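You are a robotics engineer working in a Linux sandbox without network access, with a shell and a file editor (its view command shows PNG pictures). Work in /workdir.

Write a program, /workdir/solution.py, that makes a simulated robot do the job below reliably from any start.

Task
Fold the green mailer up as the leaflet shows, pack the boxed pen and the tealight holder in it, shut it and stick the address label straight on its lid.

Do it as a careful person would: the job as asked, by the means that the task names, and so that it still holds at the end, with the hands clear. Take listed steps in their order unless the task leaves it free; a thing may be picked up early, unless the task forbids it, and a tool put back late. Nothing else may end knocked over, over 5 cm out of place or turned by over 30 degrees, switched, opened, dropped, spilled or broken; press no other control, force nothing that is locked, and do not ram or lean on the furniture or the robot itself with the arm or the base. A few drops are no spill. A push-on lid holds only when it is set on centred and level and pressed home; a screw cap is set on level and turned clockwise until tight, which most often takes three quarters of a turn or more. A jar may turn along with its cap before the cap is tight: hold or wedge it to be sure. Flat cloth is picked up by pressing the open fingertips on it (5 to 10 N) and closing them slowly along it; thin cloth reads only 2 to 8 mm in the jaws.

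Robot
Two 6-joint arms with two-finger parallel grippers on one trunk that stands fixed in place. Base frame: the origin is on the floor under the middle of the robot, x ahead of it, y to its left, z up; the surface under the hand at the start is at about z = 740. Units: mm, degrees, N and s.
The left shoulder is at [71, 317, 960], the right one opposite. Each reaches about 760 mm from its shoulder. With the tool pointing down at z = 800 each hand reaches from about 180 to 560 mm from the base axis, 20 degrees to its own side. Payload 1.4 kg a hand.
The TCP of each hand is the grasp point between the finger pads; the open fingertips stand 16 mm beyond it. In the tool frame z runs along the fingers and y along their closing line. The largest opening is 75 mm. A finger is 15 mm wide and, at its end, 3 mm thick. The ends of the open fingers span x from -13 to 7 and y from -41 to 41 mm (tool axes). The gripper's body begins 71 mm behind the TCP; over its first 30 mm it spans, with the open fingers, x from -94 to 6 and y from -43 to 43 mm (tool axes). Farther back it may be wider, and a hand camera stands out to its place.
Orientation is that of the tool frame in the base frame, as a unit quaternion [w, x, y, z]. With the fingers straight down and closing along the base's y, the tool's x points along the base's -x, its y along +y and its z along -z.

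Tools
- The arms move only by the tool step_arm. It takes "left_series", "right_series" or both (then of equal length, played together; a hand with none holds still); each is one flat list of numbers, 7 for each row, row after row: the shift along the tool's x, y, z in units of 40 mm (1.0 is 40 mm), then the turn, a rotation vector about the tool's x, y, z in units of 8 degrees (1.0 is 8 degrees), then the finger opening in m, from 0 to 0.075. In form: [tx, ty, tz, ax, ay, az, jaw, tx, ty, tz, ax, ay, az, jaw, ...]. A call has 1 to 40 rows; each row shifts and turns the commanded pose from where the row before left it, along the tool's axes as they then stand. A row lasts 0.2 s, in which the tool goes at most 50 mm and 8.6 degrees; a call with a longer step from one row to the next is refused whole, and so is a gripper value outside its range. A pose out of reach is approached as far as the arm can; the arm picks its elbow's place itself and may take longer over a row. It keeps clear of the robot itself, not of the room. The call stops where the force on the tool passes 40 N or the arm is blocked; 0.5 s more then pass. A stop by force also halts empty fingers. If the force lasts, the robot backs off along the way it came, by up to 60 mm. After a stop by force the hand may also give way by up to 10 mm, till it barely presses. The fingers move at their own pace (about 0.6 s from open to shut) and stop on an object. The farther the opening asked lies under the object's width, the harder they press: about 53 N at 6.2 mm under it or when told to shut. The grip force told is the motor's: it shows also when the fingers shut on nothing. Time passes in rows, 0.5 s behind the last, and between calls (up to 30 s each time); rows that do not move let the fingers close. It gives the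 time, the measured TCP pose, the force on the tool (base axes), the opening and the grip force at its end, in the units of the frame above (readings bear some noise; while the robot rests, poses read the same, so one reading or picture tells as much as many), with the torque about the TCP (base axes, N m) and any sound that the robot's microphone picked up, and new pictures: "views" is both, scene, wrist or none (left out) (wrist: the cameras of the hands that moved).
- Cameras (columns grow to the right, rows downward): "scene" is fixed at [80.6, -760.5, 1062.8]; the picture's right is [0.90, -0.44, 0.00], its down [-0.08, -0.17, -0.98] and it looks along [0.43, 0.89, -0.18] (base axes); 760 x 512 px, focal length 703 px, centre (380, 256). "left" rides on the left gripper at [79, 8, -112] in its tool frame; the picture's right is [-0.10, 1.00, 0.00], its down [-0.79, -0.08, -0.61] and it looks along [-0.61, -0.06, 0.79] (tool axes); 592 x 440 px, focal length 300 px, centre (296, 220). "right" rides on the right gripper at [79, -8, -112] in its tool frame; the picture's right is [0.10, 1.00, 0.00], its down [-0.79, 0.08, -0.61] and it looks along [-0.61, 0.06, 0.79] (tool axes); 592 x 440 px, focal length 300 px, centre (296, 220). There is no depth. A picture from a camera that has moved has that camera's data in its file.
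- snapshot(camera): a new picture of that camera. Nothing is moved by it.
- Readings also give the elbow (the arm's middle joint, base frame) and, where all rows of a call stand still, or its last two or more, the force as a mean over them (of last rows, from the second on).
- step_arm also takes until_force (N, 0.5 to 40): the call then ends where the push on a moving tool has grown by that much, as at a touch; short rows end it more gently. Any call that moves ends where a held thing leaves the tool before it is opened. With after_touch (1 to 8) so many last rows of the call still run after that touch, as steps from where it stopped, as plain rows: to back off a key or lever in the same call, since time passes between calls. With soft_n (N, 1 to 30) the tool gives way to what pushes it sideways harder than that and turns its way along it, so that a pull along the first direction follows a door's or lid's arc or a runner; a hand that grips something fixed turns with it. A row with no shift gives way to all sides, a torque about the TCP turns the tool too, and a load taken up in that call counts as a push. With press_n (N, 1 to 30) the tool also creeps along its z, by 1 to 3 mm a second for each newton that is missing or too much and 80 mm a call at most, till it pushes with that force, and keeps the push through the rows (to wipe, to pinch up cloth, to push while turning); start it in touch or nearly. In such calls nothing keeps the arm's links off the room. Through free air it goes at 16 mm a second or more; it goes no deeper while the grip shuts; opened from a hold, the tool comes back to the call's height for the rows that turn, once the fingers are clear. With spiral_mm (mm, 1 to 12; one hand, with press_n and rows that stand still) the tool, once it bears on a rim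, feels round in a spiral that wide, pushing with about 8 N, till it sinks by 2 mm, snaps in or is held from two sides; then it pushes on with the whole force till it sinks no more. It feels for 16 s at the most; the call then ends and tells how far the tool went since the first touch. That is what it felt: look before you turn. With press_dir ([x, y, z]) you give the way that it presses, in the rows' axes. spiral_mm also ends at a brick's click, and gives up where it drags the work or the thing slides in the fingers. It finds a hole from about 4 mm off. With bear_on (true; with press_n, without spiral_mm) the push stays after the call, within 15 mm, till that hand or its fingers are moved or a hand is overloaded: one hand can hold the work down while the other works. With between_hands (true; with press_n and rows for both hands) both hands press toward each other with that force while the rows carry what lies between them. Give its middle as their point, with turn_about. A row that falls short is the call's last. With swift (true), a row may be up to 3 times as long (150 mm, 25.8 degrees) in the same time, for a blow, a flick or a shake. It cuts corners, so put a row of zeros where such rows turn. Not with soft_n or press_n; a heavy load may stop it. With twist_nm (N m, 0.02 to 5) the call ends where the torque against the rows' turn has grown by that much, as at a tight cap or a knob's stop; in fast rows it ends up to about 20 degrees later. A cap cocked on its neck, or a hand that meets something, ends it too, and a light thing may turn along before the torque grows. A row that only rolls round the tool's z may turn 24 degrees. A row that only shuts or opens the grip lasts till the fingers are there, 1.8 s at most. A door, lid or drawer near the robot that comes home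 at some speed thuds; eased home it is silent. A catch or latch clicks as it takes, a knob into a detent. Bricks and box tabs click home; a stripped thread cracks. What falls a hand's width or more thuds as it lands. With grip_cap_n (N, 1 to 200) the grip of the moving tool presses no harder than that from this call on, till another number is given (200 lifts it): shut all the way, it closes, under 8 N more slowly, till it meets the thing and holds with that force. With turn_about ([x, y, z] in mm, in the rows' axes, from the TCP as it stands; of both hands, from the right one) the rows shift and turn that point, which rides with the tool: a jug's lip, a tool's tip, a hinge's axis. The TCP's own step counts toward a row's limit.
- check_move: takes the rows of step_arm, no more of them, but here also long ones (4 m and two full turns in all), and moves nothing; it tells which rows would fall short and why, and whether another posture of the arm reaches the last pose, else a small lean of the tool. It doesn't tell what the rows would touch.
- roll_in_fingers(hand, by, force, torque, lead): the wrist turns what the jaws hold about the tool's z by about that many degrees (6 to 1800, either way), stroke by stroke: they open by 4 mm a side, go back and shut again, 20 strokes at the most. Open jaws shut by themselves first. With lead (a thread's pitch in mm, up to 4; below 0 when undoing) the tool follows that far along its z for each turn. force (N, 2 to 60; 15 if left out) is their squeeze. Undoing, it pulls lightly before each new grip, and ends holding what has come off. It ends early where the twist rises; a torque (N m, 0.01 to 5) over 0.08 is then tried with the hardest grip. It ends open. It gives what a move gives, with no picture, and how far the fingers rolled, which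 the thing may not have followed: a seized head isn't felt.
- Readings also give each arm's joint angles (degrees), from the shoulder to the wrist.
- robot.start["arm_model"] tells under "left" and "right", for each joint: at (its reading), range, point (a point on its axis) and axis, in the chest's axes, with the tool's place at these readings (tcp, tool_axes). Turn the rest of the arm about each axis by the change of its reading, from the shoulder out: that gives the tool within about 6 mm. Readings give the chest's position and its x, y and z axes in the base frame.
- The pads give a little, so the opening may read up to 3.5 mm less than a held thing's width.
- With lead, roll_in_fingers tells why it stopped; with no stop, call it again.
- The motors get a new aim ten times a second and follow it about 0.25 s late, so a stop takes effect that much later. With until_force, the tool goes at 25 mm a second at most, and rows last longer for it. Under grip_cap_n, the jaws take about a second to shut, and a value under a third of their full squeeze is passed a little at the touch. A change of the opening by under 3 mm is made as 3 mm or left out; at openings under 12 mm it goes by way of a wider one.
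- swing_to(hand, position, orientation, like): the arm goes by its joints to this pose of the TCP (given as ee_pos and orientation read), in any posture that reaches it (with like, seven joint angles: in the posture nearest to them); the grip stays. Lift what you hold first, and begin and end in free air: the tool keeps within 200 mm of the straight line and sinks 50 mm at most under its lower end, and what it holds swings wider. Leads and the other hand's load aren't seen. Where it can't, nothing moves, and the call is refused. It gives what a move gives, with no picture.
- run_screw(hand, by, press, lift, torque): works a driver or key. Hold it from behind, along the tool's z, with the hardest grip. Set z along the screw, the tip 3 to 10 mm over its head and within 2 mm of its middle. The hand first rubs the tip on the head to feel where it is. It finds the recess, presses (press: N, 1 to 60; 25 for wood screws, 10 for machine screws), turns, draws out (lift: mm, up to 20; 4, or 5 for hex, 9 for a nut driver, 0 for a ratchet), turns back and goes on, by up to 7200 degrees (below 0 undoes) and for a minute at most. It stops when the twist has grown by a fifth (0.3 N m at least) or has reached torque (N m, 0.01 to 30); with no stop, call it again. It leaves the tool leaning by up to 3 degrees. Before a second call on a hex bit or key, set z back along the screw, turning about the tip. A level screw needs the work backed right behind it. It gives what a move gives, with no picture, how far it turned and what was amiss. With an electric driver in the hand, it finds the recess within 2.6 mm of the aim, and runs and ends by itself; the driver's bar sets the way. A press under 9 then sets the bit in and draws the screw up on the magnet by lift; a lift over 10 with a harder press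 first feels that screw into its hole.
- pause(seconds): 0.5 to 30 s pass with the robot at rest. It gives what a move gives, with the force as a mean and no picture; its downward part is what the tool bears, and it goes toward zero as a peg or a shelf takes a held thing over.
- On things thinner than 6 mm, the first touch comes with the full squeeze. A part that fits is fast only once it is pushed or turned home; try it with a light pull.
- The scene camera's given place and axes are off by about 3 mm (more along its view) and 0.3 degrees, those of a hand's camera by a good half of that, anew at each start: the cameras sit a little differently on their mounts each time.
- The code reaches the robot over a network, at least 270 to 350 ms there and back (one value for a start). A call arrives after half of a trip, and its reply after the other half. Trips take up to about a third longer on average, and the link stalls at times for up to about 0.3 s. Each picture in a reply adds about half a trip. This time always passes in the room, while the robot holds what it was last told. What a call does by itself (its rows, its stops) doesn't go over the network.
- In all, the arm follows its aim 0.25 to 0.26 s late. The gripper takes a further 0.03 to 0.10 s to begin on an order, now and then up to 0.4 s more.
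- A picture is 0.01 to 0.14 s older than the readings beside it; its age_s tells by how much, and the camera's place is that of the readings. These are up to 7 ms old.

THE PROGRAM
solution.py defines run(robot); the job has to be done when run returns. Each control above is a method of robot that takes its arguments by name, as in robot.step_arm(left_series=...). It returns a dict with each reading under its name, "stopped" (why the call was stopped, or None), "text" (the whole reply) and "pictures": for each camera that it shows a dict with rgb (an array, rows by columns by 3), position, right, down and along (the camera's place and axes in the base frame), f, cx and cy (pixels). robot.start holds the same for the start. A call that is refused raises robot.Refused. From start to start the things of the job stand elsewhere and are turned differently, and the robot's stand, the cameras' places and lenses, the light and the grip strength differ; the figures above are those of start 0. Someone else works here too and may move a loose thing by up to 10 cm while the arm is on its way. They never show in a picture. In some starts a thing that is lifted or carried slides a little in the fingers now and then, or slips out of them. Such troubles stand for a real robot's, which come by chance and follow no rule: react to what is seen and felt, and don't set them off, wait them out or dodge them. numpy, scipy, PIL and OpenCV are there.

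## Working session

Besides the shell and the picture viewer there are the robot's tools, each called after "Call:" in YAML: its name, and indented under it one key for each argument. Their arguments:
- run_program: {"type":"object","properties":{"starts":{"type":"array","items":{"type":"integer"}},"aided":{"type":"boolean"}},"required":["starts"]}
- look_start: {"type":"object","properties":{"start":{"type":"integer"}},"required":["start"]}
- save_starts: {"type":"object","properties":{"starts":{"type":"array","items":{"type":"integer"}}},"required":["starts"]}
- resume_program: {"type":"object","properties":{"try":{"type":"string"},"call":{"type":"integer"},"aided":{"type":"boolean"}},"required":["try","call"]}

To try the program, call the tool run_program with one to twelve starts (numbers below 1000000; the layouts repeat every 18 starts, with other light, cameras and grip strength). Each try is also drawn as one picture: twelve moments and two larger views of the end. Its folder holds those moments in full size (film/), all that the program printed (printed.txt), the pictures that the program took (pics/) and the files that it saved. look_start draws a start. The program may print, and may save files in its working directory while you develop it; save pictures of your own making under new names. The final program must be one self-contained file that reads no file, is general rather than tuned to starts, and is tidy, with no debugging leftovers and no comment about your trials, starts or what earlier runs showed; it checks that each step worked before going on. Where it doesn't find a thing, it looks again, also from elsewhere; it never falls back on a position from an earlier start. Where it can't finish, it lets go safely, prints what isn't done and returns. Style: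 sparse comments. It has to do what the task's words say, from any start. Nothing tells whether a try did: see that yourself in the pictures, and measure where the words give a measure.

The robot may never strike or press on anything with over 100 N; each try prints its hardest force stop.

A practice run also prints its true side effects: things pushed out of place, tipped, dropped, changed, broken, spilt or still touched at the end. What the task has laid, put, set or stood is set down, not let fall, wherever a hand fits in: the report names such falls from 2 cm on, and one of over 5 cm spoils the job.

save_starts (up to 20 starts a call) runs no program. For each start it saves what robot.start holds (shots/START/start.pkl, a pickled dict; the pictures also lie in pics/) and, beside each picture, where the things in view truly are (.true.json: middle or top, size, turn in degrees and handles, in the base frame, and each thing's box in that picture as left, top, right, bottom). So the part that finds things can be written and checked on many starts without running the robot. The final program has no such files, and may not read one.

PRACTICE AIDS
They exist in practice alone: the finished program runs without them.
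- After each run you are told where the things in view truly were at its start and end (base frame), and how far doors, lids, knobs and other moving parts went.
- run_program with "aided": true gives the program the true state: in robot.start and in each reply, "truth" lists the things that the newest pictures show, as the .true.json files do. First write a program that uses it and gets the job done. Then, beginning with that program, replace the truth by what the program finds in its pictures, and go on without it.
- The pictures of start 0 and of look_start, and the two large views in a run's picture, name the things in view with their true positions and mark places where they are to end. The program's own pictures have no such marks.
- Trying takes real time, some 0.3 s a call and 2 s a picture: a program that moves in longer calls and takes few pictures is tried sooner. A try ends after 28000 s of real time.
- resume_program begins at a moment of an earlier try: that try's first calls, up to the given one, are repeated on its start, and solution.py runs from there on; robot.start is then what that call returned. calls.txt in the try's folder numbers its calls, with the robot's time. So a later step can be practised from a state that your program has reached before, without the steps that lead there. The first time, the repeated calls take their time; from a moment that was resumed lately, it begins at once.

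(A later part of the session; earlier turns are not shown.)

```bash
cd /workdir && cat src/60_walls.py src/65_sides.py
```

```text
# ---------------------------------------------------------------- the back and the front wall

WALLS = {'back': 1, 'front': -1}


def pinch(u, v, slant, camera):
    """A hand that has a panel of the flat blank between its fingers; it comes from the right, slanting to the base."""
    z = -vec(cosd(slant), np.sign(v) * sind(slant), 0)
    x = camera * vec(-sind(slant), np.sign(v) * cosd(slant), 0)
    return touch((u, v, CARD / 2), np.c_[x, np.cross(z, x), z])


EAR_PINCH = {'back': pinch(128, 105, 27, -1), 'front': pinch(128, -105, 38, 1)}
WALL_PINCH = pinch(86, 100, 41, 1)
# Angle of the wall, angle of the ear that leads it, push downward, share of the way to the next place.
TURNS = {'back': [(0, 40, 3, 0), (30, 35, 4, .2), (60, 28, 5, .5), (80, 10, 6, .7), (92, -3, 7, .8), (105, -25, 9, .9),
                  (125, -38, 13, 1), (140, -42, 15, 1), (150, -44, 17, 1)],
         'front': [(0, 40, 3, 0), (30, 26, 4, .2), (60, 20, 5, .5), (80, 8, 6, .7), (92, -3, 7, .8), (105, -10, 9, .9),
                   (130, -12, 13, 1)]}
BACK_AGAIN = [(125, -34, 5), (105, -22, 2), (92, -16, 1), (75, -16, 0)]
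FLATTEN = [(145, 3, -16), (153, 3, -18), (160, 2, -19), (166, 2, -21), (171, 1, -23), (176, 0, -25)]
FLAT_SPOTS = np.vstack([grid([-150, -90, 90, 150], [-40, 0]), grid([-70, 70], [-100])])


def by_ear(wall, angle, ear, down=0.0):
    return folded(f'right_{wall}_ear', **{wall: angle, f'right_{wall}_ear': ear}) @ EAR_PINCH[wall], 0, -down * UP


def press_way(wall):
    R = stance(-90, 20, -15) if wall == 'back' else stance(-90, 25, -5)
    return [(touch((55, 86 * WALLS[wall], z), R), 0, -down * UP) for z, down in ((35, 0), (8, 0), (4, 0), (4, 14))]


def pry_way(wall, force=7.0):
    """A pad pushes on the ear's edge and takes it up by friction: hover, way in, way up, way out."""
    def at(u, z, push=FREE, a=0):
        return touch((u, 86 * WALLS[wall], z), stance(-104, 9 - 0.3 * a, -4), 5, -25), 50, push

    def arc(a, radius, push):
        return at(EAR_U + radius * cosd(a), 1 + radius * sind(a), -push * vec(cosd(a), 0, sind(a)), a)

    way_in = [at(158, 6), at(158, 0, (0, 0, -3)), at(158, 0, (0, 0, -4)), at(148, 0, (2 - force, 0, -3.5)),
              at(148, 0, (-1 - force, 0, -2.5))]
    return at(165, 30), way_in, [arc(a, 53, force) for a in range(0, 51, 5)], [arc(50, 54, 0), arc(50, 62, 0), at(165, 30)]


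def scoop_way(wall):
    """The lower finger goes under the raised ear and lifts it."""
    R, (u, v, _) = by_ear(wall, 0, 40)[0][:3, :3], apply(EAR_PINCH[wall], TIP)
    ear = f'right_{wall}_ear'
    points = [(170, v, 22), (158, v, 7), (143, v, 6.5)]
    points += [apply(folded(ear, **{ear: a}), (r, v, 0)) for a, r in ((22, 142), (32, 139), (40, 135), (41, u))]
    pushes = [FREE] * 3 + [(0, 0, 1), (-1, 0, 1), (-2, 0, 1), (-2, 0, 0)]
    return [(touch(point, R, 0, -15), 30, push) for point, push in zip(points, pushes)]


def on_front(angle, gap=3.0, push=FREE):
    return touch(apply(folded('front', front=angle), (30, -HALF_V - 57, CARD / 2 - gap)), stance(-90, 20, -15)), 0, push


def by_wall(angle, down=0.0):
    return folded('back', back=angle) @ WALL_PINCH, 0, -down * UP


def lift_scenes(wall):
    hover, way_in, way_up, _ = pry_way(wall)
    back = 75 * (wall == 'front')
    return [Scene([hover, way_in[1], way_up[-1]], press_way(wall)[-1:], back=back),
            Scene(scoop_way(wall)[::2], press_way(wall)[-1:], back=back)]


def turn_scenes(wall):
    scenes = [Scene([by_ear(wall, a, ear)], share=share, **{'back': 72, wall: a}) for a, ear, _, share in TURNS[wall][1:]]
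    if wall == 'back':
        return scenes + [Scene([by_ear(wall, a, ear)], back=a) for a, ear, _ in BACK_AGAIN[1::2]]
    return scenes + [Scene([by_ear(wall, 130, -12), backed(by_ear(wall, 130, -12), 70, 35)],
                           [on_front(127, 35), on_front(176, 3, -25 * UP), on_front(145, 3, -16 * UP), raised(on_front(95, 12), 25, 0)], back=70, front=130)]


def plan_wall(rig, wall, carry=(), carrier=None):
    """The hand for a wall, the place where it takes the ear, and the place where the wall is turned over."""
    options = []
    for side in SIDE:
        scenes = lift_scenes(wall) + on_the_way(carry, side != carrier, back=72 * (wall == 'front'))
        cost, start = best_place(rig, side, scenes)
        scenes = turn_scenes(wall)
        if wall == 'front':
            scenes.append(Scene([by_wall(83), backed(by_wall(83), 55, 45)], back=70, front=86))
        more, end = best_place(rig, side, scenes, start)
        options.append((cost + more, side, start, end))
    return min(options)[1:]


def take_ear(hand, wall):
    rig, helper, ear = hand.rig, hand.other, f'{hand.side}_{wall}_ear'
    approach(helper, press_way(wall)[0])
    helper.move(press_way(wall)[1:], 7)
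    rig.holder = helper.side
    for force in (7, 7, 9, 6, 10):
        if rig.track.angle(ear) > 8:
            break
        hover, way_in, way_up, way_out = pry_way(wall, force)
        approach(hand, hover)
        hand.move(way_in, 5)
        hand.move(way_up)
        hand.move(way_out, views='both')
        see(rig, {ear: 12})
    way = scoop_way(wall)
    approach(hand, way[0])
    hand.move(way[1:2], 8)
    rig.settle(hand.side)
    hand.move(way[2:3], 5)
    hand.move(way[3:], 6)
    hand.move([by_ear(wall, 0, 40)] * 3, 6)
    rig.track.expect(ear, 40, 2)
    rig.holder = None
    helper.move(press_way(wall)[2::-1])
    rig.park(helper.side)
    hand.check_hold('ear')


def turn_wall(hand, wall, goal):
    start, table = hand.rig.track.place.copy(), TURNS[wall][1:]
    for rows in (table[:2], table[2:4], table[4:]):
        hand.move([by_ear(wall, *row[:3]) for row in rows], 8, [start + row[3] * (goal - start) for row in rows])
        hand.rig.track.expect(wall, rows[-1][0] - 4, 5)
        hand.check_hold('ear')


def carry(hand, goal, lift=0.0):
    """Takes the mailer along in the hand that holds it."""
    rig = hand.rig
    rig.holder = None
    for _ in range(3):
        if off_by(rig.track.place, goal) < 15:
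            return
        places = np.linspace(rig.track.place, goal, 5)[[0, 0, 1, 2, 3, 4, 4]]
        poses = lying(places) @ inv(rig.track.M) @ rig.aim(hand.side)
        rig.move(hand.side, [(shifted(T, UP * lift * (0 < k < 6)), 0, FREE) for k, T in enumerate(poses)], 10, views='both')
        rig.track.x[PLACE] = goal
        see(rig, slid=15)


def raise_back(rig):
    side, start, end = plan_wall(rig, 'back')
    drag(rig, start, np.vstack([FLAT_SPOTS, grid([-70, 70], [100, 170])]), CARD)
    hand = Hand(rig, side)
    take_ear(hand, 'back')
    turn_wall(hand, 'back', end)
    hand.move([by_ear('back', *row) for row in BACK_AGAIN], 8, views='both')
    see(rig, {'back': 74, f'{side}_back_ear': -17, f'{OTHER[side]}_back_ear': -4, f'{side}_wing': 0}, 15)
    held = by_ear('back', *BACK_AGAIN[-1])
    carry(hand, plan_wall(rig, 'front', [held, backed(held, 45, 30)], side)[1])
    rig.let_go(side, 30, 45, views='both')
    see(rig, {'back': 69, f'{side}_back_ear': -13}, 6)
    if rig.track.angle('back') < 58:
        raise Failed('the back wall did not stay up')


def raise_front(rig):
    side, start, end = plan_wall(rig, 'front')
    drag(rig, start, FLAT_SPOTS, CARD)
    hand, helper = Hand(rig, side), Hand(rig, OTHER[side])
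    take_ear(hand, 'front')
    turn_wall(hand, 'front', end)
    see(rig, {'front': 127, f'{side}_front_ear': -7, 'back': 66}, 10, ('scene', helper.side))
    approach(helper, on_front(rig.track.angle('front'), 35))
    a = rig.track.angle('front')
    helper.move([on_front(a, 8), on_front(a, 3, (0, 1, -4)), on_front(a + 3, 3, (0, 3, -13))], 8)
    rig.let_go(side, 35, 70)
    helper.press([on_front(a, 3, (0, v, z)) for a, v, z in FLATTEN], 29)
    helper.move([on_front(160, 3, (0, 1, -12)), on_front(140, 3, (0, 2, -8)), on_front(120, 3, (0, 2, -3)), on_front(104),
                 raised(on_front(95, 12), 25, 0)], views='both')
    see(rig, {'front': 86, 'left_front_ear': -21, 'right_front_ear': -21, 'back': 66}, 14, (side,))
    if rig.track.angle('front') < 72:
        raise Failed('the front wall did not stay up')
# ---------------------------------------------------------------- the side walls

# Angle of the outer wall, of the inner wall to it, lean of the tool, jaw opening, push outward and upward.
ROLL = [(0, 0, 36, 8, 0, 0), (15, 8, 36, 12, -.7, 1), (30, 15, 38, 20, -1, 1), (45, 18, 40, 30, -1.5, .5),
        (60, 22, 38, 40, -2, 0), (75, 32, 33, 52, -2.3, -.7), (86, 52, 28, 60, -3.3, -2.5), (90, 78, 22, None, -4, -4),
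        (90, 100, 18, None, -4, -5.5), (90, 120, 13, None, -3, -5.5), (90, 140, 8, None, -2, -4.5)]
OUTER_FACE = 99.6
LATCHED = {'outer': 89.7, 'top': 80, 'inner': 99, 'front_ear': 89.5, 'back_ear': 89.5}


def latched(*sides):
    return {'front': 88.5, 'back': 88.5, **{f'{side}_{name}': a for side in sides for name, a in LATCHED.items()}}


OPEN_BOX = latched('left', 'right')


def ear_way(wall, standing, rest):
    """A closed finger sweeps an ear round its upright crease: hover, way in, the stroke, way out."""
    ear = f'right_{wall}_ear'

    def at(a, gap=5.0, force=0.0, away=FREE):
        F = folded(ear, **{wall: standing, ear: a})
        out, back = ramp(a, [(0, 38, 0), (90, 40, -10), (125, 40, -12)] if wall == 'back' else [(0, 38, 0), (90, 40, -5)])
        point = apply(F, (EAR_U + 42, WALLS[wall] * (HALF_V + 35), -gap)) + away
        return touch(point, stance(-170, out, back)), 0, F[:3, 2] * force

    stroke = [at(a, 5, 0.088 * np.clip(a - rest, 0, 0.4 * (a - min(rest, 0)) + 9))
              for a in (rest, 15, 30, 45, 60, 75, 90, 105, 120, 135) if a >= rest]
    return at(rest, 16, 0, vec(25, 0, 45)), at(rest, 16), stroke, [at(100), at(75), at(55), at(50, 12, 0, vec(35, 0, 45))]


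def nudge_way():
    """A closed finger pushes the front wall upright again."""
    def at(a, up=0.0, force=0.0):
        F = folded('front', front=a)
        return touch(apply(F, (70, -HALF_V - 56, -4)) + up * UP, stance(-170, 36, -16)), 0, F[:3, 2] * force

    return [at(66, 35), at(68), at(80), at(90, 0, 1.5), at(98, 0, 3), at(98, 0, 3), at(86), at(72), at(70, 35)]


def rolling(k, out=0.0, up=0.0):
    """The leading finger lies on the inner wall and rolls it over; the other one comes to back the outer wall."""
    outer, inner, lean, jaw, *push = ROLL[k]
    point = vec(HALF_U + out, -15, CARD / 2 + up)
    for length, a in ((69.1, outer), (6.6, outer + inner / 2), (48, outer + inner), (-2.8, outer + inner + 90)):
        point += length * vec(cosd(a), 0, sind(a))
    jaw = jaw or (OUTER_FACE - 1.5 - point[0]) / cosd(lean)
    return touch(point, stance(-90, lean, -22), 0, jaw / 2 + 1.5), jaw, (push[0], 0, push[1])


def clamping(gap, lean, jaw, up=0.0, deep=52.0):
    """The fingers astride the double wall, leaning inward so that only their tips press on it."""
    point = vec(OUTER_FACE, -10, 70) + deep * vec(sind(lean), 0, -cosd(lean)) - gap / 2 * vec(cosd(lean), 0, sind(lean))
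    return touch(point, stance(-90, -lean, -22)), jaw, up * UP


def astride(down=0.0, jaw=0.0):
    return touch((95, -26, 45), stance(-90, 0, -32)), jaw, -down * UP


def take_side(hand):
    approach(hand, raised(astride(), 45, 35))
    hand.move([astride(0, 35)])
    hand.move([astride()] * 3, views='both')
    see(hand.rig, slid=4)
    hand.check_hold('side wall', 4)


def tilted(stop):
    return pose(UP * 15, ry(6)) @ stop[0], 0, FREE


def side_scenes(held, to_the_end, **folds):
    scenes = []
    for wall in WALLS:
        hover, _, stroke, _ = ear_way(wall, 86, -10)
        scenes.append(Scene([hover, stroke[0], stroke[5], stroke[-1]], [held], **folds))
    return scenes + [Scene([rolling(0, 34, 25), rolling(0, 0, 18), rolling(3)], [tilted(held), held], **folds),
                     Scene([rolling(6), rolling(10)], [held], **folds),
                     Scene([clamping(12, 7, 12), raised(clamping(9, 0, 9), 68, 30)], [held] * to_the_end, **folds)]


def push_ears(hand):
    rig = hand.rig
    for wall in WALLS:
        ear = f'{hand.side}_{wall}_ear'
        for _ in range(3):
            if rig.track.angle(ear) > 58:
                break
            approach(hand, ear_way(wall, rig.track.angle(wall), rig.track.angle(ear))[0])
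            _, way_in, stroke, way_out = ear_way(wall, rig.track.angle(wall), rig.track.angle(ear))
            hand.move([way_in])
            hand.move(stroke)
            hand.move(way_out, 16, views='both')
            see(rig, {ear: 75}, 3)


def roll_side(hand, held, loose, upright):
    """The helper tilts the mailer so that a finger gets under the flap; held, loose and upright are its stops."""
    rig, helper = hand.rig, hand.other
    approach(hand, rolling(0, 34, 25))
    rig.holder = None
    helper.move([loose, tilted(loose)])
    hand.move([rolling(0, 34, 18), rolling(0, 0, 18)], 10)
    helper.move([loose, held], views='both')
    rig.holder = helper.side
    see(rig, {f'{hand.side}_outer': 5}, 4)
    for rows in ((1, 2), (3, 4), (5, 6), (7, 8), (9, 10)):
        hand.move([rolling(k) for k in rows])
        if rows[-1] == 6:
            helper.move([upright])


def latch(hand):
    """Squeezes the foot of the double wall and drags the inner wall down till its tabs drop into their slots."""
    rig = hand.rig
    rig.holder, clicks = None, rig.clicks
    hand.move([clamping(34, 3, 34, 0, 46), clamping(24, 7, 24, 2), clamping(15, 7, 15, 3)] + [clamping(15, 7, 12, 3)] * 2, 5)
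    for lean, down in ((7, 18), (7, 29), (5, 29), (3, 29), (1, 29)):
        if rig.clicks == clicks:
            hand.move([clamping(12, lean, 12, -down)] * 2)
    hand.move([clamping(12, 2, 12, -8), clamping(12, 0, 14)], views='both')
    if rig.clicks == clicks:
        raise Failed(f'the tabs of the {hand.side} wall did not click home')
    see(rig, latched(hand.side), 3)


def first_side(rig):
    folds, options = {'front': 86, 'back': 85}, []
    for side in SIDE:
        taking = Scene((), [by_wall(83), backed(by_wall(83), 55, 45)], 0, back=70, front=86)
        scenes = side_scenes(by_wall(85, 10), True, **folds) + on_the_way([by_wall(80)], True, **folds)
        scenes += [taking, Scene(nudge_way()[:5:2], [by_wall(85)], **folds),
                   Scene([astride(), raised(astride(), 45, 35)], **latched('right'))]
        options.append((*best_place(rig, side, scenes), side))
    _, place, side = min(options, key=lambda option: option[0])
    hand, helper = Hand(rig, side), Hand(rig, OTHER[side])
    rig.park(side)
    approach(helper, backed(by_wall(83), 55, 45))
    helper.move([backed(by_wall(83), 0, 45)], 10)
    helper.move([by_wall(83)] * 3 + [by_wall(85, 10)])
    helper.check_hold('back wall')
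    helper.move([by_wall(80)], views='both')
    see(rig, {'back': 78, f'{helper.side}_back_ear': 0}, 5)
    carry(helper, place, 3)
    helper.move([by_wall(85, 10)], views='both')
    rig.holder = helper.side
    see(rig, {'back': 84}, 4)
    push_ears(hand)
    hand.travel(nudge_way()[0])
    hand.move(nudge_way()[1:], 8)
    rig.track.expect('front', 87, 3)
    roll_side(hand, by_wall(82, 12), by_wall(80), by_wall(90, 12))
    latch(hand)
    rig.let_go(helper.side, 35, 55)
    rig.let_go(side, 30, up=68)


def second_side(rig):
    helper = Hand(rig, max(SIDE, key=lambda side: rig.track.angle(side + '_inner')))
    hand, folds = helper.other, latched('left')
    rig.park(hand.side)
    take_side(helper)
    scenes = side_scenes(astride(12), False, **folds) + on_the_way([astride(10), raised(astride(), 45, 30)], True, **folds)
    carry(helper, best_place(rig, hand.side, scenes)[1], 3)
    helper.move([astride(10)])
    rig.holder = helper.side
    push_ears(hand)
    roll_side(hand, astride(12), astride(), astride(12))
    rig.let_go(helper.side, 30, up=45)
    rig.park(helper.side)
    latch(hand)
    rig.let_go(hand.side, 30, up=68)


def relocate(rig, options):
    """Takes the open box to the best place for one of these (side, scenes); tells the side."""
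    plans, stops = [], [astride(), raised(astride(), 45, 35)]
    for (side, scenes), carrier in itertools.product(options, SIDE):
        way = on_the_way(stops, carrier != side, **OPEN_BOX)
        plans.append((*best_place(rig, side, scenes + way + [Scene(way[0].work, way[0].helper, 0, **OPEN_BOX)]), side, carrier))
    _, goal, side, carrier = min(plans, key=lambda plan: plan[0])
    if off_by(rig.track.place, goal) > 15:
        rig.park(OTHER[carrier])
        take_side(Hand(rig, carrier))
        carry(Hand(rig, carrier), goal, 3)
        rig.let_go(carrier, 30, up=45, views='both')
        see(rig, slid=6)
    return side
```

```bash
cd /workdir && cat src/70_pack.py src/75_shut.py src/80_label.py src/90_run.py exp/dev.py
```

```text
# ---------------------------------------------------------------- packing

# Width, jaw opening to take it and to leave it, where it is set down along v, and its outline as balls.
GOODS = {PEN: (40, 68, 50, 14, grid([-58, 0, 58], [0], [-4], [22])), TEALIGHT: (56, 75, 68, -18, grid([0], [0], [-4], [29]))}


def over_box(thing, R, z, jaw=0.0, push=FREE):
    return touch((0, GOODS[thing][3], z), R), jaw, push


def shove_way():
    return [(touch((0, v, z), stance(0, 20, back)), 0, FREE)
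            for v, z, back in ((10, 45, -13), (-22, 42, -8), (-22, 12, -8), (13, 12, -15), (13, 12, -15), (7, 12, -15), (2, 112, -13))]


def pack_scenes():
    return [Scene([over_box(thing, R, z) for z in (8, 107)], **OPEN_BOX)
            for thing, R in ((PEN, stance(0, 20, -13)), (TEALIGHT, stance(-90, 0, -22)))]


def plan_grasp(rig, thing, place, foot):
    """The pose in which the left hand takes a thing, and its stance in the box."""
    if thing is PEN:
        pairs = [(rz(place[2] + turn) @ mirrored('left', pose(R=stance(camera, out, back)))[:3, :3], stance(camera, out, -13),
                  abs(back) + abs(out - 20) / 2)
                 for turn in (0, 180) for camera in (0, 180) for out in (-10, 5, 20, 32) for back in (-24, -12, 0, 12, 24)]
    else:
        pairs = [(rz(turn) @ stance(-90, 0, back), stance(-90, 0, back), abs(back + 22) / 2)
                 for turn in range(0, 360, 15) for back in (-12, -22, -34)]

    def merit(pair):
        taking, leaving, oddness = pair
        T = np.array([touch((*place[:2], DESK + foot + z), taking) for z in (4, 70)]
                     + [rig.track.M @ mirrored('left', over_box(thing, leaving, z)[0]) for z in (8, 107)])
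        balls = joined(arm_parts('left', T, 60)[2:-1])
        room = min(rig.desk.distance(balls).min(), card_distance(rig.track.frames(), balls).min())
        return -want(14, 5, solve_arm('left', T)[1].min()) - want(6, 5, room) - oddness / 30

    taking, leaving, _ = max(pairs, key=merit)
    return touch((*place[:2], DESK + foot + 4), taking), leaving


def footing(rig, place):
    """How high a thing at this place stands over the desk."""
    if (np.abs(apply(inv(lying(rig.places[TRAY])), (*place[:2], DESK))[:2]) < (85, 100)).all():
        return TRAY_TOP
    return CARD if in_box(rig, place) else 0.0


def in_box(rig, place):
    return (np.abs(apply(inv(rig.track.M), (*place[:2], DESK))[:2]) < (90, 56)).all()


def spot(rig, thing, views, reach):
    """Looks for a thing round its last place; tells whether it is seen."""
    place = rig.places[thing]
    for reach in (reach, 15):
        place, found = thing.locate(views, rig.desk.wood, level(footing(rig, place) + thing.height), place, reach)
    if found:
        rig.places[thing] = place
    return found


def seek(rig, thing):
    """Looks all over the left arm's part of the desk."""
    views = []
    for x, y, lean, spin in OVERVIEWS:
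        rig.travel('left', natural('left', vec(x, y, 1010), lean, spin), 75, views='both')
        views += rig.views()
        if spot(rig, thing, views, 500):
            return
    raise Failed(f'the {thing.name} was not found')


def pack(rig, thing):
    hand, arm = Hand(rig, 'left'), rig.arms['left']
    width, wide, loose, _, outline = GOODS[thing]
    rig.park('right')
    for _ in range(4):
        before = rig.places[thing]
        T, R = plan_grasp(rig, thing, before, footing(rig, before))
        rig.travel('left', shifted(T, UP * 70), wide, views='wrist')
        if not spot(rig, thing, rig.views(), 130):
            seek(rig, thing)
        elif np.linalg.norm(rig.places[thing][:2] - before[:2]) < 15:
            break
    place = rig.places[thing]
    T = lying(place * vec(1, 1, 0) + UP * ((place[2] - before[2] + 90) % 180 - 90)) @ inv(lying(before * vec(1, 1, 0))) @ T
    rig.move('left', [(shifted(T, UP * 24), wide, FREE)])
    rig.settle('left')
    rig.move('left', [(T, wide, FREE)], 6)
    rig.grip('left', 0, 6, grip_cap_n=22)
    rig.move('left', [(shifted(T, UP * 110), 0, FREE)], 20, watch=True)
    hand.check_hold(thing.name, width - 6)
    arm.load = [moved(inv(T) @ lying(place, T[2, 3]), outline)]
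    approach(hand, over_box(thing, R, 107), pace=0.6, watch=True)
    hand.move([over_box(thing, R, 34)], watch=True)
    rig.settle('left')
    hand.check_hold(thing.name, width - 6)
    hand.move([over_box(thing, R, 10), over_box(thing, R, 8, 0, (0, 0, -3))], 5)
    arm.load, arm.push = [], FREE
    rig.grip('left', loose, grip_cap_n=200)
    if thing is PEN:
        hand.move([over_box(thing, R, 45, loose)])
        hand.move(shove_way()[:3])
        hand.move(shove_way()[3:], 8, views='both')
    else:
        hand.move([over_box(thing, R, 112, loose)], views='both')
    see(rig, slid=3)
    rig.places[thing] = rig.track.place.copy()
    if not spot(rig, thing, [view for view in rig.views() if view.name == 'left'], 60):
        raise Failed(f'the {thing.name} is not in the box')
# ---------------------------------------------------------------- shutting the lid
# One hand, the keeper, folds its wing and then holds the lid by it; the other does its wing and the tuck flap.

AJAR = 48
# Distance from the lid's middle, depth before it, jaw opening, push inward and forward.
HEM = [[(132, -14, 0)], [(131, 0, 0, 0, 1), (125, 24, 26, .7, 2.2), (110, 41, 47, 1.5, 1.8)],
       [(88, 45, 53, 2.5, .5), (65, 40, 48, 3, 0), (50, 32, 40, 2.5, -1)], [(48, 22, 28), (48, 8, 9), (48, 7, 0), (48, 7, 0)]]
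BENDS = [[(15, 75, 1), (30, 75, 1), (45, 75, 1)], [(60, 75, 1), (75, 75, 1), (90, 75, 1)], [(105, 66, 1), (118, 52, .9)],
         [(120, 44, .5), (120, 42, 0), (120, 42, 0)]]


def at_wing(keeper, u, depth, jaw, inward=0.0, forward=0.0, down=0.0, lid=0.0):
    F = folded('lid', back=OPEN_BOX['back'], lid=lid)
    R = F[:3, :3] @ rx(-90) @ ry(58) @ rz(180 * keeper) @ rx(180)
    return touch(apply(F, (u, 201, depth - 1)), R, 0, (0.5 - keeper) * jaw), jaw, (-inward, -forward, -down)


def behind_wing(keeper):
    return shifted(at_wing(keeper, 132, -18, 0)[0], vec(40, 0, 25)), 0, FREE


def off_wing(keeper, to, lid=0.0):
    return [at_wing(keeper, *row, lid=lid) for row in ((48, 16, 22), (48, 16, 22), (80, 20, 28), (to, 20, 28))]


def at_tuck(tuck, jaw, share=0.0, gap=1.0):
    """One finger is on the tuck flap, the other comes down on the lid."""
    F = folded('tuck', back=OPEN_BOX['back'], lid=AJAR, tuck=tuck)
    T = touch(apply(F, (25, 284.5, -gap)), stance(0, 22, 30 - AJAR), 0, jaw / 2)
    return T, jaw, F[:3, 2] * min(10 * tuck, 4 * tuck + 230) / 42 * share


def lowered(lid):
    return turn_about(vec(0, HALF_V, HEIGHT), (lid - AJAR, 0, 0)) @ at_tuck(120, 42)[0], 42, -4 * UP


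def on_lid(lid, over=0.0, down=0.0):
    return touch(apply(folded('lid', back=OPEN_BOX['back'], lid=lid), (0, 220, -over)), stance(0, 25, -10)), 0, -down * UP


def shut_scenes():
    def hemming(keeper):
        return [behind_wing(keeper)] + [at_wing(keeper, *rows[-1]) for rows in HEM]

    return [Scene(hemming(True), [at_wing(False, 170, 15, 30), at_wing(False, 50, 2, 3)], **OPEN_BOX),
            Scene([at_wing(True, 48, 7, 8)], hemming(False), **OPEN_BOX),
            Scene(off_wing(True, 150, AJAR)[::3], [at_tuck(0, 75, 0, 25), at_tuck(90, 75), at_tuck(120, 42)], lid=AJAR, **OPEN_BOX),
            Scene((), [lowered(70), on_lid(70, 25), on_lid(90)], lid=70, **OPEN_BOX)]


def hem(hand, keeper):
    """Folds a wing flat on the lid, so that it stays square to it afterwards."""
    hand.travel(behind_wing(keeper))
    for rows in HEM:
        hand.move([at_wing(keeper, *row) for row in rows], 8)
    hand.check_hold('folded wing', 4.5)
    hand.rig.track.expect(hand.side + '_wing', 172, 2)


def close_lid(rig):
    keeper = Hand(rig, relocate(rig, [(side, shut_scenes()) for side in SIDE]))
    tucker = keeper.other
    rig.park(keeper.side)
    approach(tucker, at_wing(False, 170, 15, 30))
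    lid = rig.track.angle('back') + rig.track.angle('lid') - OPEN_BOX['back']
    tucker.move([at_wing(False, u, 15, 30, lid=lid) for u in (170, 50)])
    tucker.move([at_wing(False, 50, 2, 0, lid=lid)] * 3 + [at_wing(False, 50, 2, 0)])
    tucker.check_hold('lid')
    rig.holder = tucker.side
    hem(keeper, True)
    rig.holder = None
    tucker.move(off_wing(False, 175), views='both')
    rig.holder = keeper.side
    see(rig, {'lid': 0}, 4)
    hem(tucker, False)
    rig.holder = None
    tucker.move(off_wing(False, 150), views='both')
    see(rig, {tucker.side + '_wing': 92}, 4)
    keeper.move([at_wing(True, 48, 7, 0, down=9, lid=lid) for lid in (0, 16, 32, AJAR)], 8, views='both')
    see(rig, {'lid': AJAR}, 5)
    held = rig.aim(keeper.side)
    approach(tucker, at_tuck(0, 75, 0, 25))
    tucker.move([at_tuck(0, 75, 0, 4)])
    for rows in BENDS:
        way = [at_tuck(*row) for row in rows]
        backing = [(held, 0, rig.track.M[:3, :3] @ vec(0, -push[1], -9)) for _, _, push in way]
        rig.play({tucker.side: tucker.steps(way, 8), keeper.side: rig.line(keeper.side, backing)})
    keeper.move(off_wing(True, 150, AJAR))
    for lids in ((54, 60), (66, 70)):
        tucker.move([lowered(lid) for lid in lids], 6)
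    tucker.move([(lowered(70)[0], 60, FREE), (lowered(70)[0], 62, FREE), backed(lowered(70), 50, 62)], views='both')
    see(rig, {'lid': 72, 'tuck': 102, keeper.side + '_wing': 100}, 5, (keeper.side,))
    rig.park(keeper.side)
    lid = rig.track.angle('lid')
    if lid < 55:
        raise Failed('the tuck flap did not go in')
    approach(tucker, on_lid(lid, 25))
    tucker.move([on_lid(lid, 3), on_lid(80, 0, 8), on_lid(86, 0, 12)], 6)
    tucker.move([on_lid(92, 0, 20)] * 2)
    tucker.move([on_lid(90), on_lid(90, 60)], views='both')
    see(rig, {'lid': 91.5, 'tuck': 88}, 4, (keeper.side,))
    if rig.track.angle('lid') < 86:
        raise Failed('the lid did not stay shut')
# ---------------------------------------------------------------- the label
# Label frame: u to the right of its text, v to the top. A grasp is (u, v) of the fingertips and their heading from v.

SHUT_BOX = {**OPEN_BOX, 'lid': 91.5, 'tuck': 88, 'left_wing': 95, 'right_wing': 95}
LABEL_SPOT = pose((19, 0, 69.5))
LOOKOUT = touch((-45, 80, 185), stance(77, 17, 4)), 0, FREE
LAYING, DROOP = 32, 8


def heading(angle):
    return vec(sind(angle), cosd(angle), 0)


def slanting(angle, slope):
    z, x = heading(angle) * cosd(slope) - UP * sind(slope), heading(angle + 90)
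    return np.c_[x, np.cross(z, x), z]


def laying(grasp, z, ahead=0.5, jaw=0.0):
    """The label's far corner touches first and stays, while the hand sinks."""
    tips, way = vec(*grasp[:2], 0), heading(grasp[2])
    length = vec(32, 43, 0) @ np.abs(way) - tips @ way
    ahead += length - np.sqrt(length ** 2 - min(z, length * sind(LAYING + DROOP)) ** 2)
    return LABEL_SPOT @ touch(tips + z * UP + ahead * way, slanting(grasp[2], LAYING), 0, 0), jaw, FREE


def dabbing(u, v, z, down=0.0):
    """A stop of the left hand over a point of the label."""
    return touch(apply(LABEL_SPOT, (u, v, z)) * vec(-1, 1, 1), stance(45, 10, 10)), 0, -down * UP


def dab(u, v, force=6.0):
    return [dabbing(u, v, 12), dabbing(u, v, 3), dabbing(u, v, 1, force / 2), dabbing(u, v, 1, force)]


def at_feeder(rig, slant, ahead, z, jaw=34):
    """The fingers round the label's free corner; the lower one keeps off the feeder."""
    point = vec(-13, *ramp(slant[0], [(60, -30), (75, -34), (90, -43), (105, -50)]), 2) + ahead * heading(slant[0]) + z * UP
    return lying(rig.places[LABEL], DESK + FEEDER_TOP) @ touch(point, slanting(*slant)), jaw, FREE


def plan_label(rig):
    """The heading and slope at which the right hand best takes the label, and the grasp that should come of it."""
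    def merit(slant):
        T = np.array([at_feeder(rig, slant, *at)[0] for at in ((-30, 35), (-27, 0), (0, 0), (10, 90))])
        room = rig.desk.distance(joined(arm_parts('right', T, 34)[2:-1])).min()
        return -want(12, 5, solve_arm('right', T)[1].min()) - want(12, 5, room) - np.abs(slant - (75, 45)) @ (1 / 30, 1 / 10)

    slant = max(grid(np.arange(60, 106, 7.5), [40, 45, 50]), key=merit)
    tips = apply(inv(lying(rig.places[LABEL])) @ at_feeder(rig, slant, -5, 0)[0], TIP)
    return slant, vec(*tips[:2], slant[0] - 6)


def turn_box(rig):
    grasp = plan_label(rig)[1]
    scenes = [Scene([laying(grasp, 75), laying(grasp, 8)], [LOOKOUT], **SHUT_BOX),
              Scene([laying(grasp, 8), laying(grasp, 7, -40)], [dabbing(15, 28, 1), dabbing(12, 8, 1)], **SHUT_BOX),
              Scene((), [dabbing(-24, -35, 1), dabbing(24, -35, 1)], **SHUT_BOX)]
    goal = best_place(rig, 'right', scenes + on_the_way(**SHUT_BOX))[1]
    rig.park(*SIDE)
    drag(rig, goal, grid([-75, -40, 0, 40, 75], [-40, 0, 40]), 69.5)
    rig.park('left')


def take_label(rig):
    """Pinches the label's free corner and peels it off the feeder; gives the grasp."""
    for _ in range(4):
        before, (slant, grasp) = rig.places[LABEL], plan_label(rig)
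        rig.travel('right', at_feeder(rig, slant, -30, 35)[0], 34, views='both')
        place, found = LABEL.locate(rig.views(), rig.desk.wood, level(FEEDER_TOP), before, 130)
        if not found:
            raise Failed('the label was not found on its feeder')
        place[2] = before[2] + (place[2] - before[2] + 90) % 180 - 90
        rig.places[LABEL] = place
        if np.linalg.norm(place - before) < 12:
            break
    rig.move('right', [at_feeder(rig, slant, -27, 0)])
    rig.settle('right')
    rig.move('right', [at_feeder(rig, slant, 0, 0)], 5)
    rig.grip('right', 0)
    rig.move('right', [at_feeder(rig, slant, *at, 0) for at in ((2, 12), (8, 35), (10, 90))], 5)
    return grasp


def in_hand(rig, grasp):
    """Measures how the label lies between the fingers."""
    T = rig.tool('right') @ pose(TIP)
    across, ahead = T[:3, 0], cosd(DROOP) * T[:3, 2] - sind(DROOP) * T[:3, 1] * np.sign(T[2, 1])
    plane = pose(T[:3, 3], np.c_[across, ahead, np.cross(across, ahead)])
    place, found = LABEL.locate([view for view in rig.snap('left') if view.name == 'left'], rig.desk.wood, plane,
                                rz(grasp[2]) @ -vec(*grasp[:2], 0), 25)
    if not found:
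        raise Failed('the label is not in the hand')
    angle = grasp[2] + (place[2] - grasp[2] + 90) % 180 - 90
    return vec(*(rz(-angle) @ -vec(*place[:2], 0))[:2], angle)


def stick_label(rig):
    right, left = Hand(rig, 'right'), Hand(rig, 'left')
    grasp = take_label(rig)
    rig.arms['right'].load = [grid([-25, 25], [0], [40, 70], [20])]
    right.travel(laying(grasp, 75), pace=0.6)
    approach(left, LOOKOUT)
    for _ in range(2):
        right.move([laying(grasp, 65)])
        rig.settle('right')
        grasp = in_hand(rig, grasp)
    rig.arms['right'].load = []
    right.move([laying(grasp, 60)])
    rig.settle('right')
    right.move([laying(grasp, z) for z in (50, 45, 38, 32, 26, 20, 14, 8)], 5)
    left.travel(dabbing(15, 28, 35))
    left.move(dab(15, 28) + dab(15, 28)[:1] + dab(12, 8))
    lifted = [(shifted(laying(grasp, 7, ahead)[0], UP * 5), 14, FREE) for ahead in (0.5, 0.5, 0.5, -8, -16, -28, -40)]
    right.move(lifted, 4)
    left.move(dab(12, 8)[::-1] + [LOOKOUT], 20)
    rig.park('right')
    left.travel(dabbing(23, 35, 30))
    for v in (35, 12, -12, -35):
        left.move([stop for u in (23, 0, -23) for stop in dab(u, v) + dab(u, v)[:1]], 10)
    left.move([dabbing(0, 0, 120)], 25, views='both')
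    see(rig)
# ---------------------------------------------------------------- the job


def pack_pen(rig):
    relocate(rig, [('left', pack_scenes() + shut_scenes())])
    pack(rig, PEN)


STEPS = [('find the things', survey), ('raise the back wall', raise_back), ('raise the front wall', raise_front),
         ('fold the first side wall', first_side), ('fold the second side wall', second_side),
         ('pack the pen', pack_pen), ('pack the tealight holder', lambda rig: pack(rig, TEALIGHT)),
         ('shut the lid', close_lid), ('turn the box', turn_box), ('stick on the label', stick_label),
         ('clear the hands', lambda rig: rig.park('left', 'right'))]
import pickle,os,time,traceback,glob
np.set_printoptions(precision=1,suppress=True,linewidth=220)
CHEAT=True;STOP=None
SHORT={'front wall':'front','back wall':'back','right outer wall':'right outer','left outer wall':'left outer','right wall top':'right top','left wall top':'left top','right inner wall':'right inner','left inner wall':'left inner','tuck flap':'tuck','left lid wing':'left wing','right lid wing':'right wing'}
ABBR=lambda n:n if '_' not in n else ''.join(w[0] for w in n.split('_')).capitalize()
def log(*a): print(*a,file=open('trace.txt','a'))
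def ints(v): return ','.join('%d'%round(x) for x in v)
def where():
    st=[f for f in traceback.extract_stack() if f.name not in('<module>','call','where','move','play','travel','steps','stages','run','<lambda>','see_logged','grip','snap','after','play_logged','plan_logged') and 'solution' in f.filename]
    return '%s:%d'%(st[-1].name,st[-1].lineno) if st else ''
class Spy:
    def __init__(s,robot): s._r=robot;s.start=robot.start;s.n=0;s.ang={};s.things={};s.shown={};s.note(robot.start)
    def note(s,r):
        s.last=r
        for t in r.get('truth',[]):
            s.things[t['name']]=t
            if t['name'].startswith('green mailer ') and 'now' in t: s.ang[SHORT.get(t['name'][13:],t['name'][13:]).replace(' ','_')]=t['now']
    def changed(s):
        new={k:v for k,v in s.ang.items() if abs(v-s.shown.get(k,0))>=1.5};s.shown.update(new);return ' '.join('%s=%d'%(ABBR(k),v) for k,v in new.items())
    def __getattr__(s,name):
        f=getattr(s._r,name)
        if name=='Refused': return f
        def call(**k):
            try: r=f(**k)
            except s._r.Refused as e: s.n+=1;log('  ! REFUSED',s.n,where(),str(e)[:200]);raise
            s.n+=1;s.note(r)
            extra=[l for l in r['text'].split('\n') if not any(w in l for w in ('_ee_pos','_orientation','_wrist_','_finger_gap','_grasp_force','_joint angles','_elbow','mean force','chest','joints allow','picture','stopped')) and not l.startswith('t:') and l.strip() and l!='taken']
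            if r.get('stopped'): log('  !',s.n,r['stopped'][:60 if 'held' in r['stopped'] else 130],*([] if 'held thing' in r['stopped'] else ['FL',r['left_wrist_force'],'FR',r['right_wrist_force']]),*extra)
            elif extra: log('  !',s.n,*extra)
            return r
        return call
def true_place(rig):
    m=rig.robot.things['green mailer'];return vec(*m['centre'][:2],m['yaw'])+getattr(rig,'gauge',0)
def rel(rig,name):
    t=rig.robot.things[name];m=rig.robot.things['green mailer']
    return '%s(%s y%d t%d)'%(name.split()[0 if name[0]=='t' else -1][:3],ints(apply(inv(lying(true_place(rig)-rig.gauge)),t['centre'])),wrap(t['yaw']-m['yaw']),t.get('tilt',0))
_play=Rig.play
def play_logged(rig,steps,*a,**k):
    try: _play(rig,steps,*a,**k)
    finally:
        s=rig.robot;Mi=inv(rig.track.M);o=[];w=where()
        if rig.desk:
            for h in steps: o+=[h[0].upper(),'e',ints(apply(Mi@rig.tool(h),TIP)-apply(Mi@rig.aim(h),TIP)),'F',ints(Mi[:3,:3]@rig.reply[h+'_wrist_force']),'g%.0f'%rig.gap(h)]
            m=s.things.get('green mailer')
            if m:
                o+=['dM',ints(true_place(rig)-rig.track.place),*(['tilt',m['tilt']] if m['tilt'] else []),s.changed()]
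                if 'pack' in w: o+=[rel(rig,'boxed pen'),rel(rig,'tealight holder')]
                if 'label' in w: o+=[rel(rig,'address label')]
            log(s.n,w,*o)
Rig.play=play_logged
def thin(reply):
    r={k:v for k,v in reply.items() if k!='truth'};r['pictures']={c:{**p,'rgb':cv2.imencode('.png',p['rgb'])[1]} for c,p in (r.get('pictures') or {}).items()};return r
_see=see
def see_logged(rig,*a,**k):
    s=rig.robot;before=copy.deepcopy(rig.track.__dict__);t0=time.process_time()
    try: return _see(rig,*a,**k)
    finally:
        true=true_place(rig) if 'green mailer' in s.things else None
        pickle.dump(dict(places={k.name:v for k,v in rig.places.items()},track=before,reply=thin(rig.reply),a=a,k=k,true=true,ang=dict(s.ang),n=s.n,where=where(),tilt=s.things.get('green mailer',{}).get('tilt')),open('sees.pkl','ab'))
        if true is not None:
            off={n:(rig.track.angle(n),v) for n,v in s.ang.items() if abs(rig.track.angle(n)-v)>=4};e=rig.track.place-true
            log('   see',where(),'%.1fs'%(time.process_time()-t0),'err',e,*['%s=%.0f/%d'%(ABBR(n),*v) for n,v in off.items()])
            if CHEAT:
                if np.linalg.norm(e*vec(1,1,2))>6: rig.track.x[PLACE]=true;log('   CHEAT place')
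                for n,v in off.items(): rig.track.expect(n,v[1],2)
see=see_logged
_bp=best_place
def plan_logged(rig,side,*a,**k):
    r=_bp(rig,side,*a,**k);log('   plan',where(),side,'%.1f'%r[0],ints(r[1]));return r
best_place=plan_logged
def key(r): return '/workdir/tmp/state/%s_%s_%s.pkl'%(r['t'],r['left_ee_pos'],r['right_ee_pos'])
def nearest(r):
    F=glob.glob('/workdir/tmp/state/*.pkl');me=np.r_[r['t']*5,r['left_ee_pos'],r['right_ee_pos']]
    def d(f):
        a,b,c=os.path.basename(f)[:-4].split('_');return np.linalg.norm(np.r_[float(a)*5,eval(b),eval(c)]-me)
    f=min(F,key=d);log('resume',os.path.basename(f)[:8],'off %.1f'%d(f));return f
THINGS={t.name:t for t in (PEN,TEALIGHT,LABEL,TRAY)}
def stages(robot,steps):
    spy=Spy(robot);rig=Rig(spy);done=[];marks=[]
    if robot.start['t']>0:
        d=pickle.load(open(nearest(robot.start),'rb'));done=d['done'];rig.__dict__.update(d['rig']);spy.n=d['n'];spy.ang={**d['ang'],**spy.ang};spy.things={**d['things'],**spy.things};spy.shown=dict(spy.ang)
        rig.track.__dict__.update(d['track']);rig.places={THINGS[k]:v for k,v in d['places'].items()};rig.desk=Desk.__new__(Desk);rig.desk.__dict__.update(pickle.load(open(rig.deskfile,'rb')))
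        for h in SIDE: rig.arms[h].__dict__.update(d['arms'][h])
    def save(name):
        done.append(name)
        if not hasattr(rig,'deskfile'):
            rig.deskfile='/workdir/tmp/desks/%s.pkl'%ints(rig.track.place*10);pickle.dump({k:v for k,v in rig.desk.__dict__.items() if k!='solid'},open(rig.deskfile,'wb'));log('desk',rig.deskfile,'edge',rig.desk.edge,'place',rig.track.place)
        state=dict(done=done,rig={k:v for k,v in rig.__dict__.items() if k not in('robot','reply','track','arms','desk','places')},places={k.name:v for k,v in rig.places.items()},track=rig.track.__dict__,arms={h:a.__dict__ for h,a in rig.arms.items()},n=spy.n,ang=spy.ang,things=spy.things)
        pickle.dump(state,open(key(rig.reply),'wb'));pickle.dump(state,open('state%d.pkl'%len(done),'wb'))
        log('== %s done: call %d t %.0f'%(name,spy.n,rig.reply['t']));marks.append(str(spy.n))
    try:
        for name,f in steps:
            if name in done: continue
            attempt(rig,f)
            if not done and 'green mailer' in spy.things: rig.gauge=rig.track.place-true_place(rig);rig.gauge[2]=0;log('gauge',rig.gauge)
            save(name)
            if name==STOP: break
    except Exception as e:
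        msg='ERROR in %s @%d %r '%(name,spy.n,e)+' '.join(['%s:%d'%(x.name,x.lineno) for x in traceback.extract_tb(e.__traceback__) if x.name not in('stages','attempt','play_logged','see_logged')][:5]);log(msg);print(msg)
    print('calls',*marks)
if 'attempt' not in globals():
    def attempt(rig,f): f(rig)
def run(robot): stages(robot,STEPS)
```

```bash
cd /workdir && cat tr.py; python3 tr.py 77 3 27; echo; python3 tr.py 77 0 90; echo; python3 tr.py 78 13 88
```

```text
"""tr.py run start [from [to]] : compact view of a trace."""
import sys,re
L=open('/workdir/runs/%03d_start%s/trace.txt'%(int(sys.argv[1]),sys.argv[2])).read().split('\n');a=int(sys.argv[3]) if len(sys.argv)>3 else 0;b=int(sys.argv[4]) if len(sys.argv)>4 else 9999;n=0
for l in L:
    m=re.match(r'(\d+) (\w+)',l)
    if m: n=int(m[1])
    if not a<=n<=b: continue
    if m and m[2] in('approach','settle','park') and '=' not in l and 'tilt' not in l: continue
    if l.startswith('   see') and '=' not in l:
        e=[float(x) for x in re.search(r'\[(.*)\]',l)[1].split()]
        if max(map(abs,e))<3: continue
    print(re.sub(r' \d\.\ds| g0(?= )','',l)[:170].replace('plan plan_','').rstrip())
28 drag:1301 L e 0,-1,-1 F -2,-2,2 dM 0,0,0
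29 drag:1301 R e -1,-1,-1 F 0,-1,0 dM 1,1,0
30 drag:1305 L e -1,-2,1 F -2,-1,9 R e -1,-1,0 F 1,2,8 dM 1,0,0
31 drag:1305 L e 2,6,1 F 0,7,3 R e 1,6,0 F -1,4,5 dM -18,-12,4
32 drag:1305 L e 1,0,0 F -3,-2,0 R e 0,1,1 F 1,4,-4 dM -18,-12,4
34 take_ear:1406 R e 0,-3,-3 F 1,-3,14 dM 0,1,1
36 take_ear:1413 L e 2,-1,0 F -6,-1,0 g50 dM 0,1,1
37 take_ear:1414 L e 11,-3,-7 F -3,-3,0 g50 dM 0,1,1 Lbe=9
38 take_ear:1415 L e 0,0,0 F 2,4,-1 g50 dM 0,1,1
40 take_ear:1419 L e -1,0,0 F 1,-2,1 g30 dM 0,2,0
41 take_ear:1421 L e -1,0,0 F -1,-2,0 g30 dM 0,2,0
42 take_ear:1422 L e -3,0,3 F -3,-2,2 g30 dM 0,2,0 Lbe=40
43 take_ear:1423 L e -1,0,1 F 0,-3,2 g2 dM 0,2,0
44 take_ear:1426 R e -3,0,2 F 0,0,0 dM 0,2,0
46 turn_wall:1434 L e -2,-12,-3 F -1,2,3 g2 dM 8,-44,5 Lbe=26 back=55
47 turn_wall:1434 L e -2,-10,-3 F -4,-3,9 g2 dM -22,-24,-10 tilt 1 Lbe=8 back=89
48 turn_wall:1434 L e 8,-13,-4 F -1,3,12 g2 dM -17,-39,-6 Lbe=-35 Lw=-24 back=143 lid=-1
49 raise_back:1459 L e -3,-1,-3 F -2,-2,2 g2 dM -2,-1,-2 tilt 4 Lo=3 Lbe=-12 Lfe=2 Lw=-8 back=73
   see raise_back:1460 err [0.7 3.1 0. ] Lw=-1/-8
   wall:1394 left 5.1 520,-80,-68
   wall:1398 left 8.9 386,-20,-100
   wall:1394 right 4.1 500,-53,-70
   wall:1398 right 4.6 373,-14,-85
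50 carry:1448 L e -2,-2,-3 F -1,-4,1 g2 dM 91,39,-2 tilt 2 Lbe=-16
51 let_go:994 L e -1,0,0 F -1,-5,-1 g30 dM -1,-3,0 Lo=0 Lbe=-10 back=68
== raise the back wall done: call 51 t 194
   wall:1394 left 2.2 500,-33,-95
   wall:1398 left 7.0 380,-27,-100
   wall:1394 right 1.8 500,-33,-70
   wall:1398 right 4.6 373,-14,-85
52 drag:1301 L e 0,-1,0 F 2,1,-1 dM 0,-1,0
53 drag:1301 R e -2,1,1 F 0,-2,0 dM 1,1,0 Rbe=-1
54 drag:1305 L e -2,-1,0 F 1,1,8 R e -3,-1,-1 F 0,0,6 dM 1,0,0
55 drag:1305 L e 0,5,0 F 3,-1,3 R e -2,5,0 F 3,2,3 dM 3,21,-3
56 drag:1305 L e -1,0,-1 F 0,0,-1 R e -1,0,-1 F -2,-5,-1 dM 3,21,-3
57 approach:1271 L e 0,1,1 F 0,0,-1 dM -1,1,0 back=66
58 take_ear:1406 L e -4,-1,-4 F -7,-3,17 dM 0,1,0
60 take_ear:1413 R e -2,-2,-2 F 5,3,2 g50 dM -1,1,0
61 take_ear:1414 R e 7,-3,-10 F 5,-1,1 g50 dM -1,1,0 Rfe=38
62 take_ear:1415 R e 0,-1,-1 F -2,-4,0 g50 dM -1,1,0 Rfe=14
64 take_ear:1419 R e -1,0,0 F 1,-1,1 g30 dM 0,2,1
68 take_ear:1421 R e 0,1,1 F 2,2,0 g30 dM 0,2,1
69 take_ear:1422 R e 3,2,1 F 1,-1,2 g30 dM 0,2,1 Rfe=38
70 take_ear:1423 R e 1,1,0 F -1,-2,1 g2 dM 0,2,1 Rfe=40
71 take_ear:1426 L e 1,-1,0 F 4,3,-5 dM 1,2,1
73 turn_wall:1434 R e 2,10,-1 F 0,-1,2 g2 dM -54,16,-6 Rfe=19 front=55
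74 turn_wall:1434 R e 1,8,-1 F 1,3,1 g2 dM -26,10,-6 Rfe=0 front=87
75 turn_wall:1434 R e 0,10,-2 F 1,-1,7 g2 dM -2,5,-8 Rfe=-7 front=127 Lfe=0 back=64
   see raise_front:1475 err [ 0.5 -0.1 -0.3] Rfe=-14/-7
79 raise_front:1478 L e -3,-6,-5 F -2,-4,10 dM 0,2,-1 front=129
80 let_go:994 R e 0,1,1 F -2,-4,1 g35 dM 1,2,-1 Rfe=0 front=133
81 press:1113 L e -5,-13,-7 F -1,-5,15 dM 1,2,-1 Rfe=-5 front=139 Lfe=-5
82 press:1113 L e -5,-16,-3 F -4,-6,18 dM 1,2,-1 Rfe=-13 front=143 Lfe=-13
83 press:1113 L e -4,-19,0 F -6,-7,24 dM 1,2,-1 Rfe=-22 front=147 Lfe=-21
84 press:1113 L e -4,-20,4 F -8,-7,28 dM 1,2,-1 Rfe=-29 front=149 Lfe=-28
85 raise_front:1481 L e 1,-1,1 F 1,2,-1 dM 24,-1,-5 Rfe=-7 front=86 Lfe=-12
== raise the front wall done: call 86 t 282
   plan first_side:1623 left 11.0 420,-60,-98
   plan first_side:1623 right 9.3 467,7,-90
89 first_side:1628 L e 1,-1,1 F -1,3,0 g45 dM -8,-10,-2 tilt 14 Lbe=-5 back=58 lid=0
90 first_side:1629 L e -3,-9,-19 F -2,7,4 dM -10,-10,-2 Lbe=-6
ERROR in fold the first side wall @90 Failed('the left hand has not got the back wall') first_side:1630 check_hold:1119


90 press:1113 R e 5,-14,-9 F 4,-8,15 dM 0,-1,0 Rfe=-7 front=141 Lfe=-9
91 press:1113 R e 5,-17,-5 F 5,-7,18 dM 0,-1,0 Rfe=-16 front=144 Lfe=-17
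92 press:1113 R e 5,-19,-1 F 6,-11,23 dM 0,-1,0 Rfe=-23 front=147 Lfe=-24
93 press:1113 R e 4,-21,4 F 3,-3,26 dM 0,-1,0 Rfe=-29 front=149 Lfe=-29
94 press:1113 R e 3,-23,6 F 5,-4,29 dM 0,-1,0 Rfe=-35 front=151 Lfe=-35
95 raise_front:1481 R e 0,-1,-2 F -4,8,-1 dM 15,4,4 Rfe=-18 front=88 Lfe=-17
== raise the front wall done: call 96 t 308
   plan first_side:1623 left 1638.0 380,60,-85
   plan first_side:1623 right 21.4 373,153,-75
99 first_side:1628 L e 0,-1,1 F -2,3,2 g45 dM 13,-18,2 tilt 45 back=57 Lt=-3 Li=-2
100 first_side:1629 L e -5,-12,-20 F 0,-3,4 dM 13,-19,2 tilt 46 back=55
ERROR in fold the first side wall @100 Failed('the left hand has not got the back wall') first_side:1630 check_hold:1119


94 first_side:1628 R e 0,0,-1 F 1,3,-1 g46 dM -12,29,1 tilt 46 Lbe=-4 back=59
95 first_side:1629 R e 2,-9,-19 F 0,2,4 dM 1,28,1 tilt 62 Lbe=-3 Rt=-2 Ri=-2 Rbe=0
ERROR in fold the first side wall @95 Failed('the right hand has not got the back wall') first_side:1630 check_hold:1119
```

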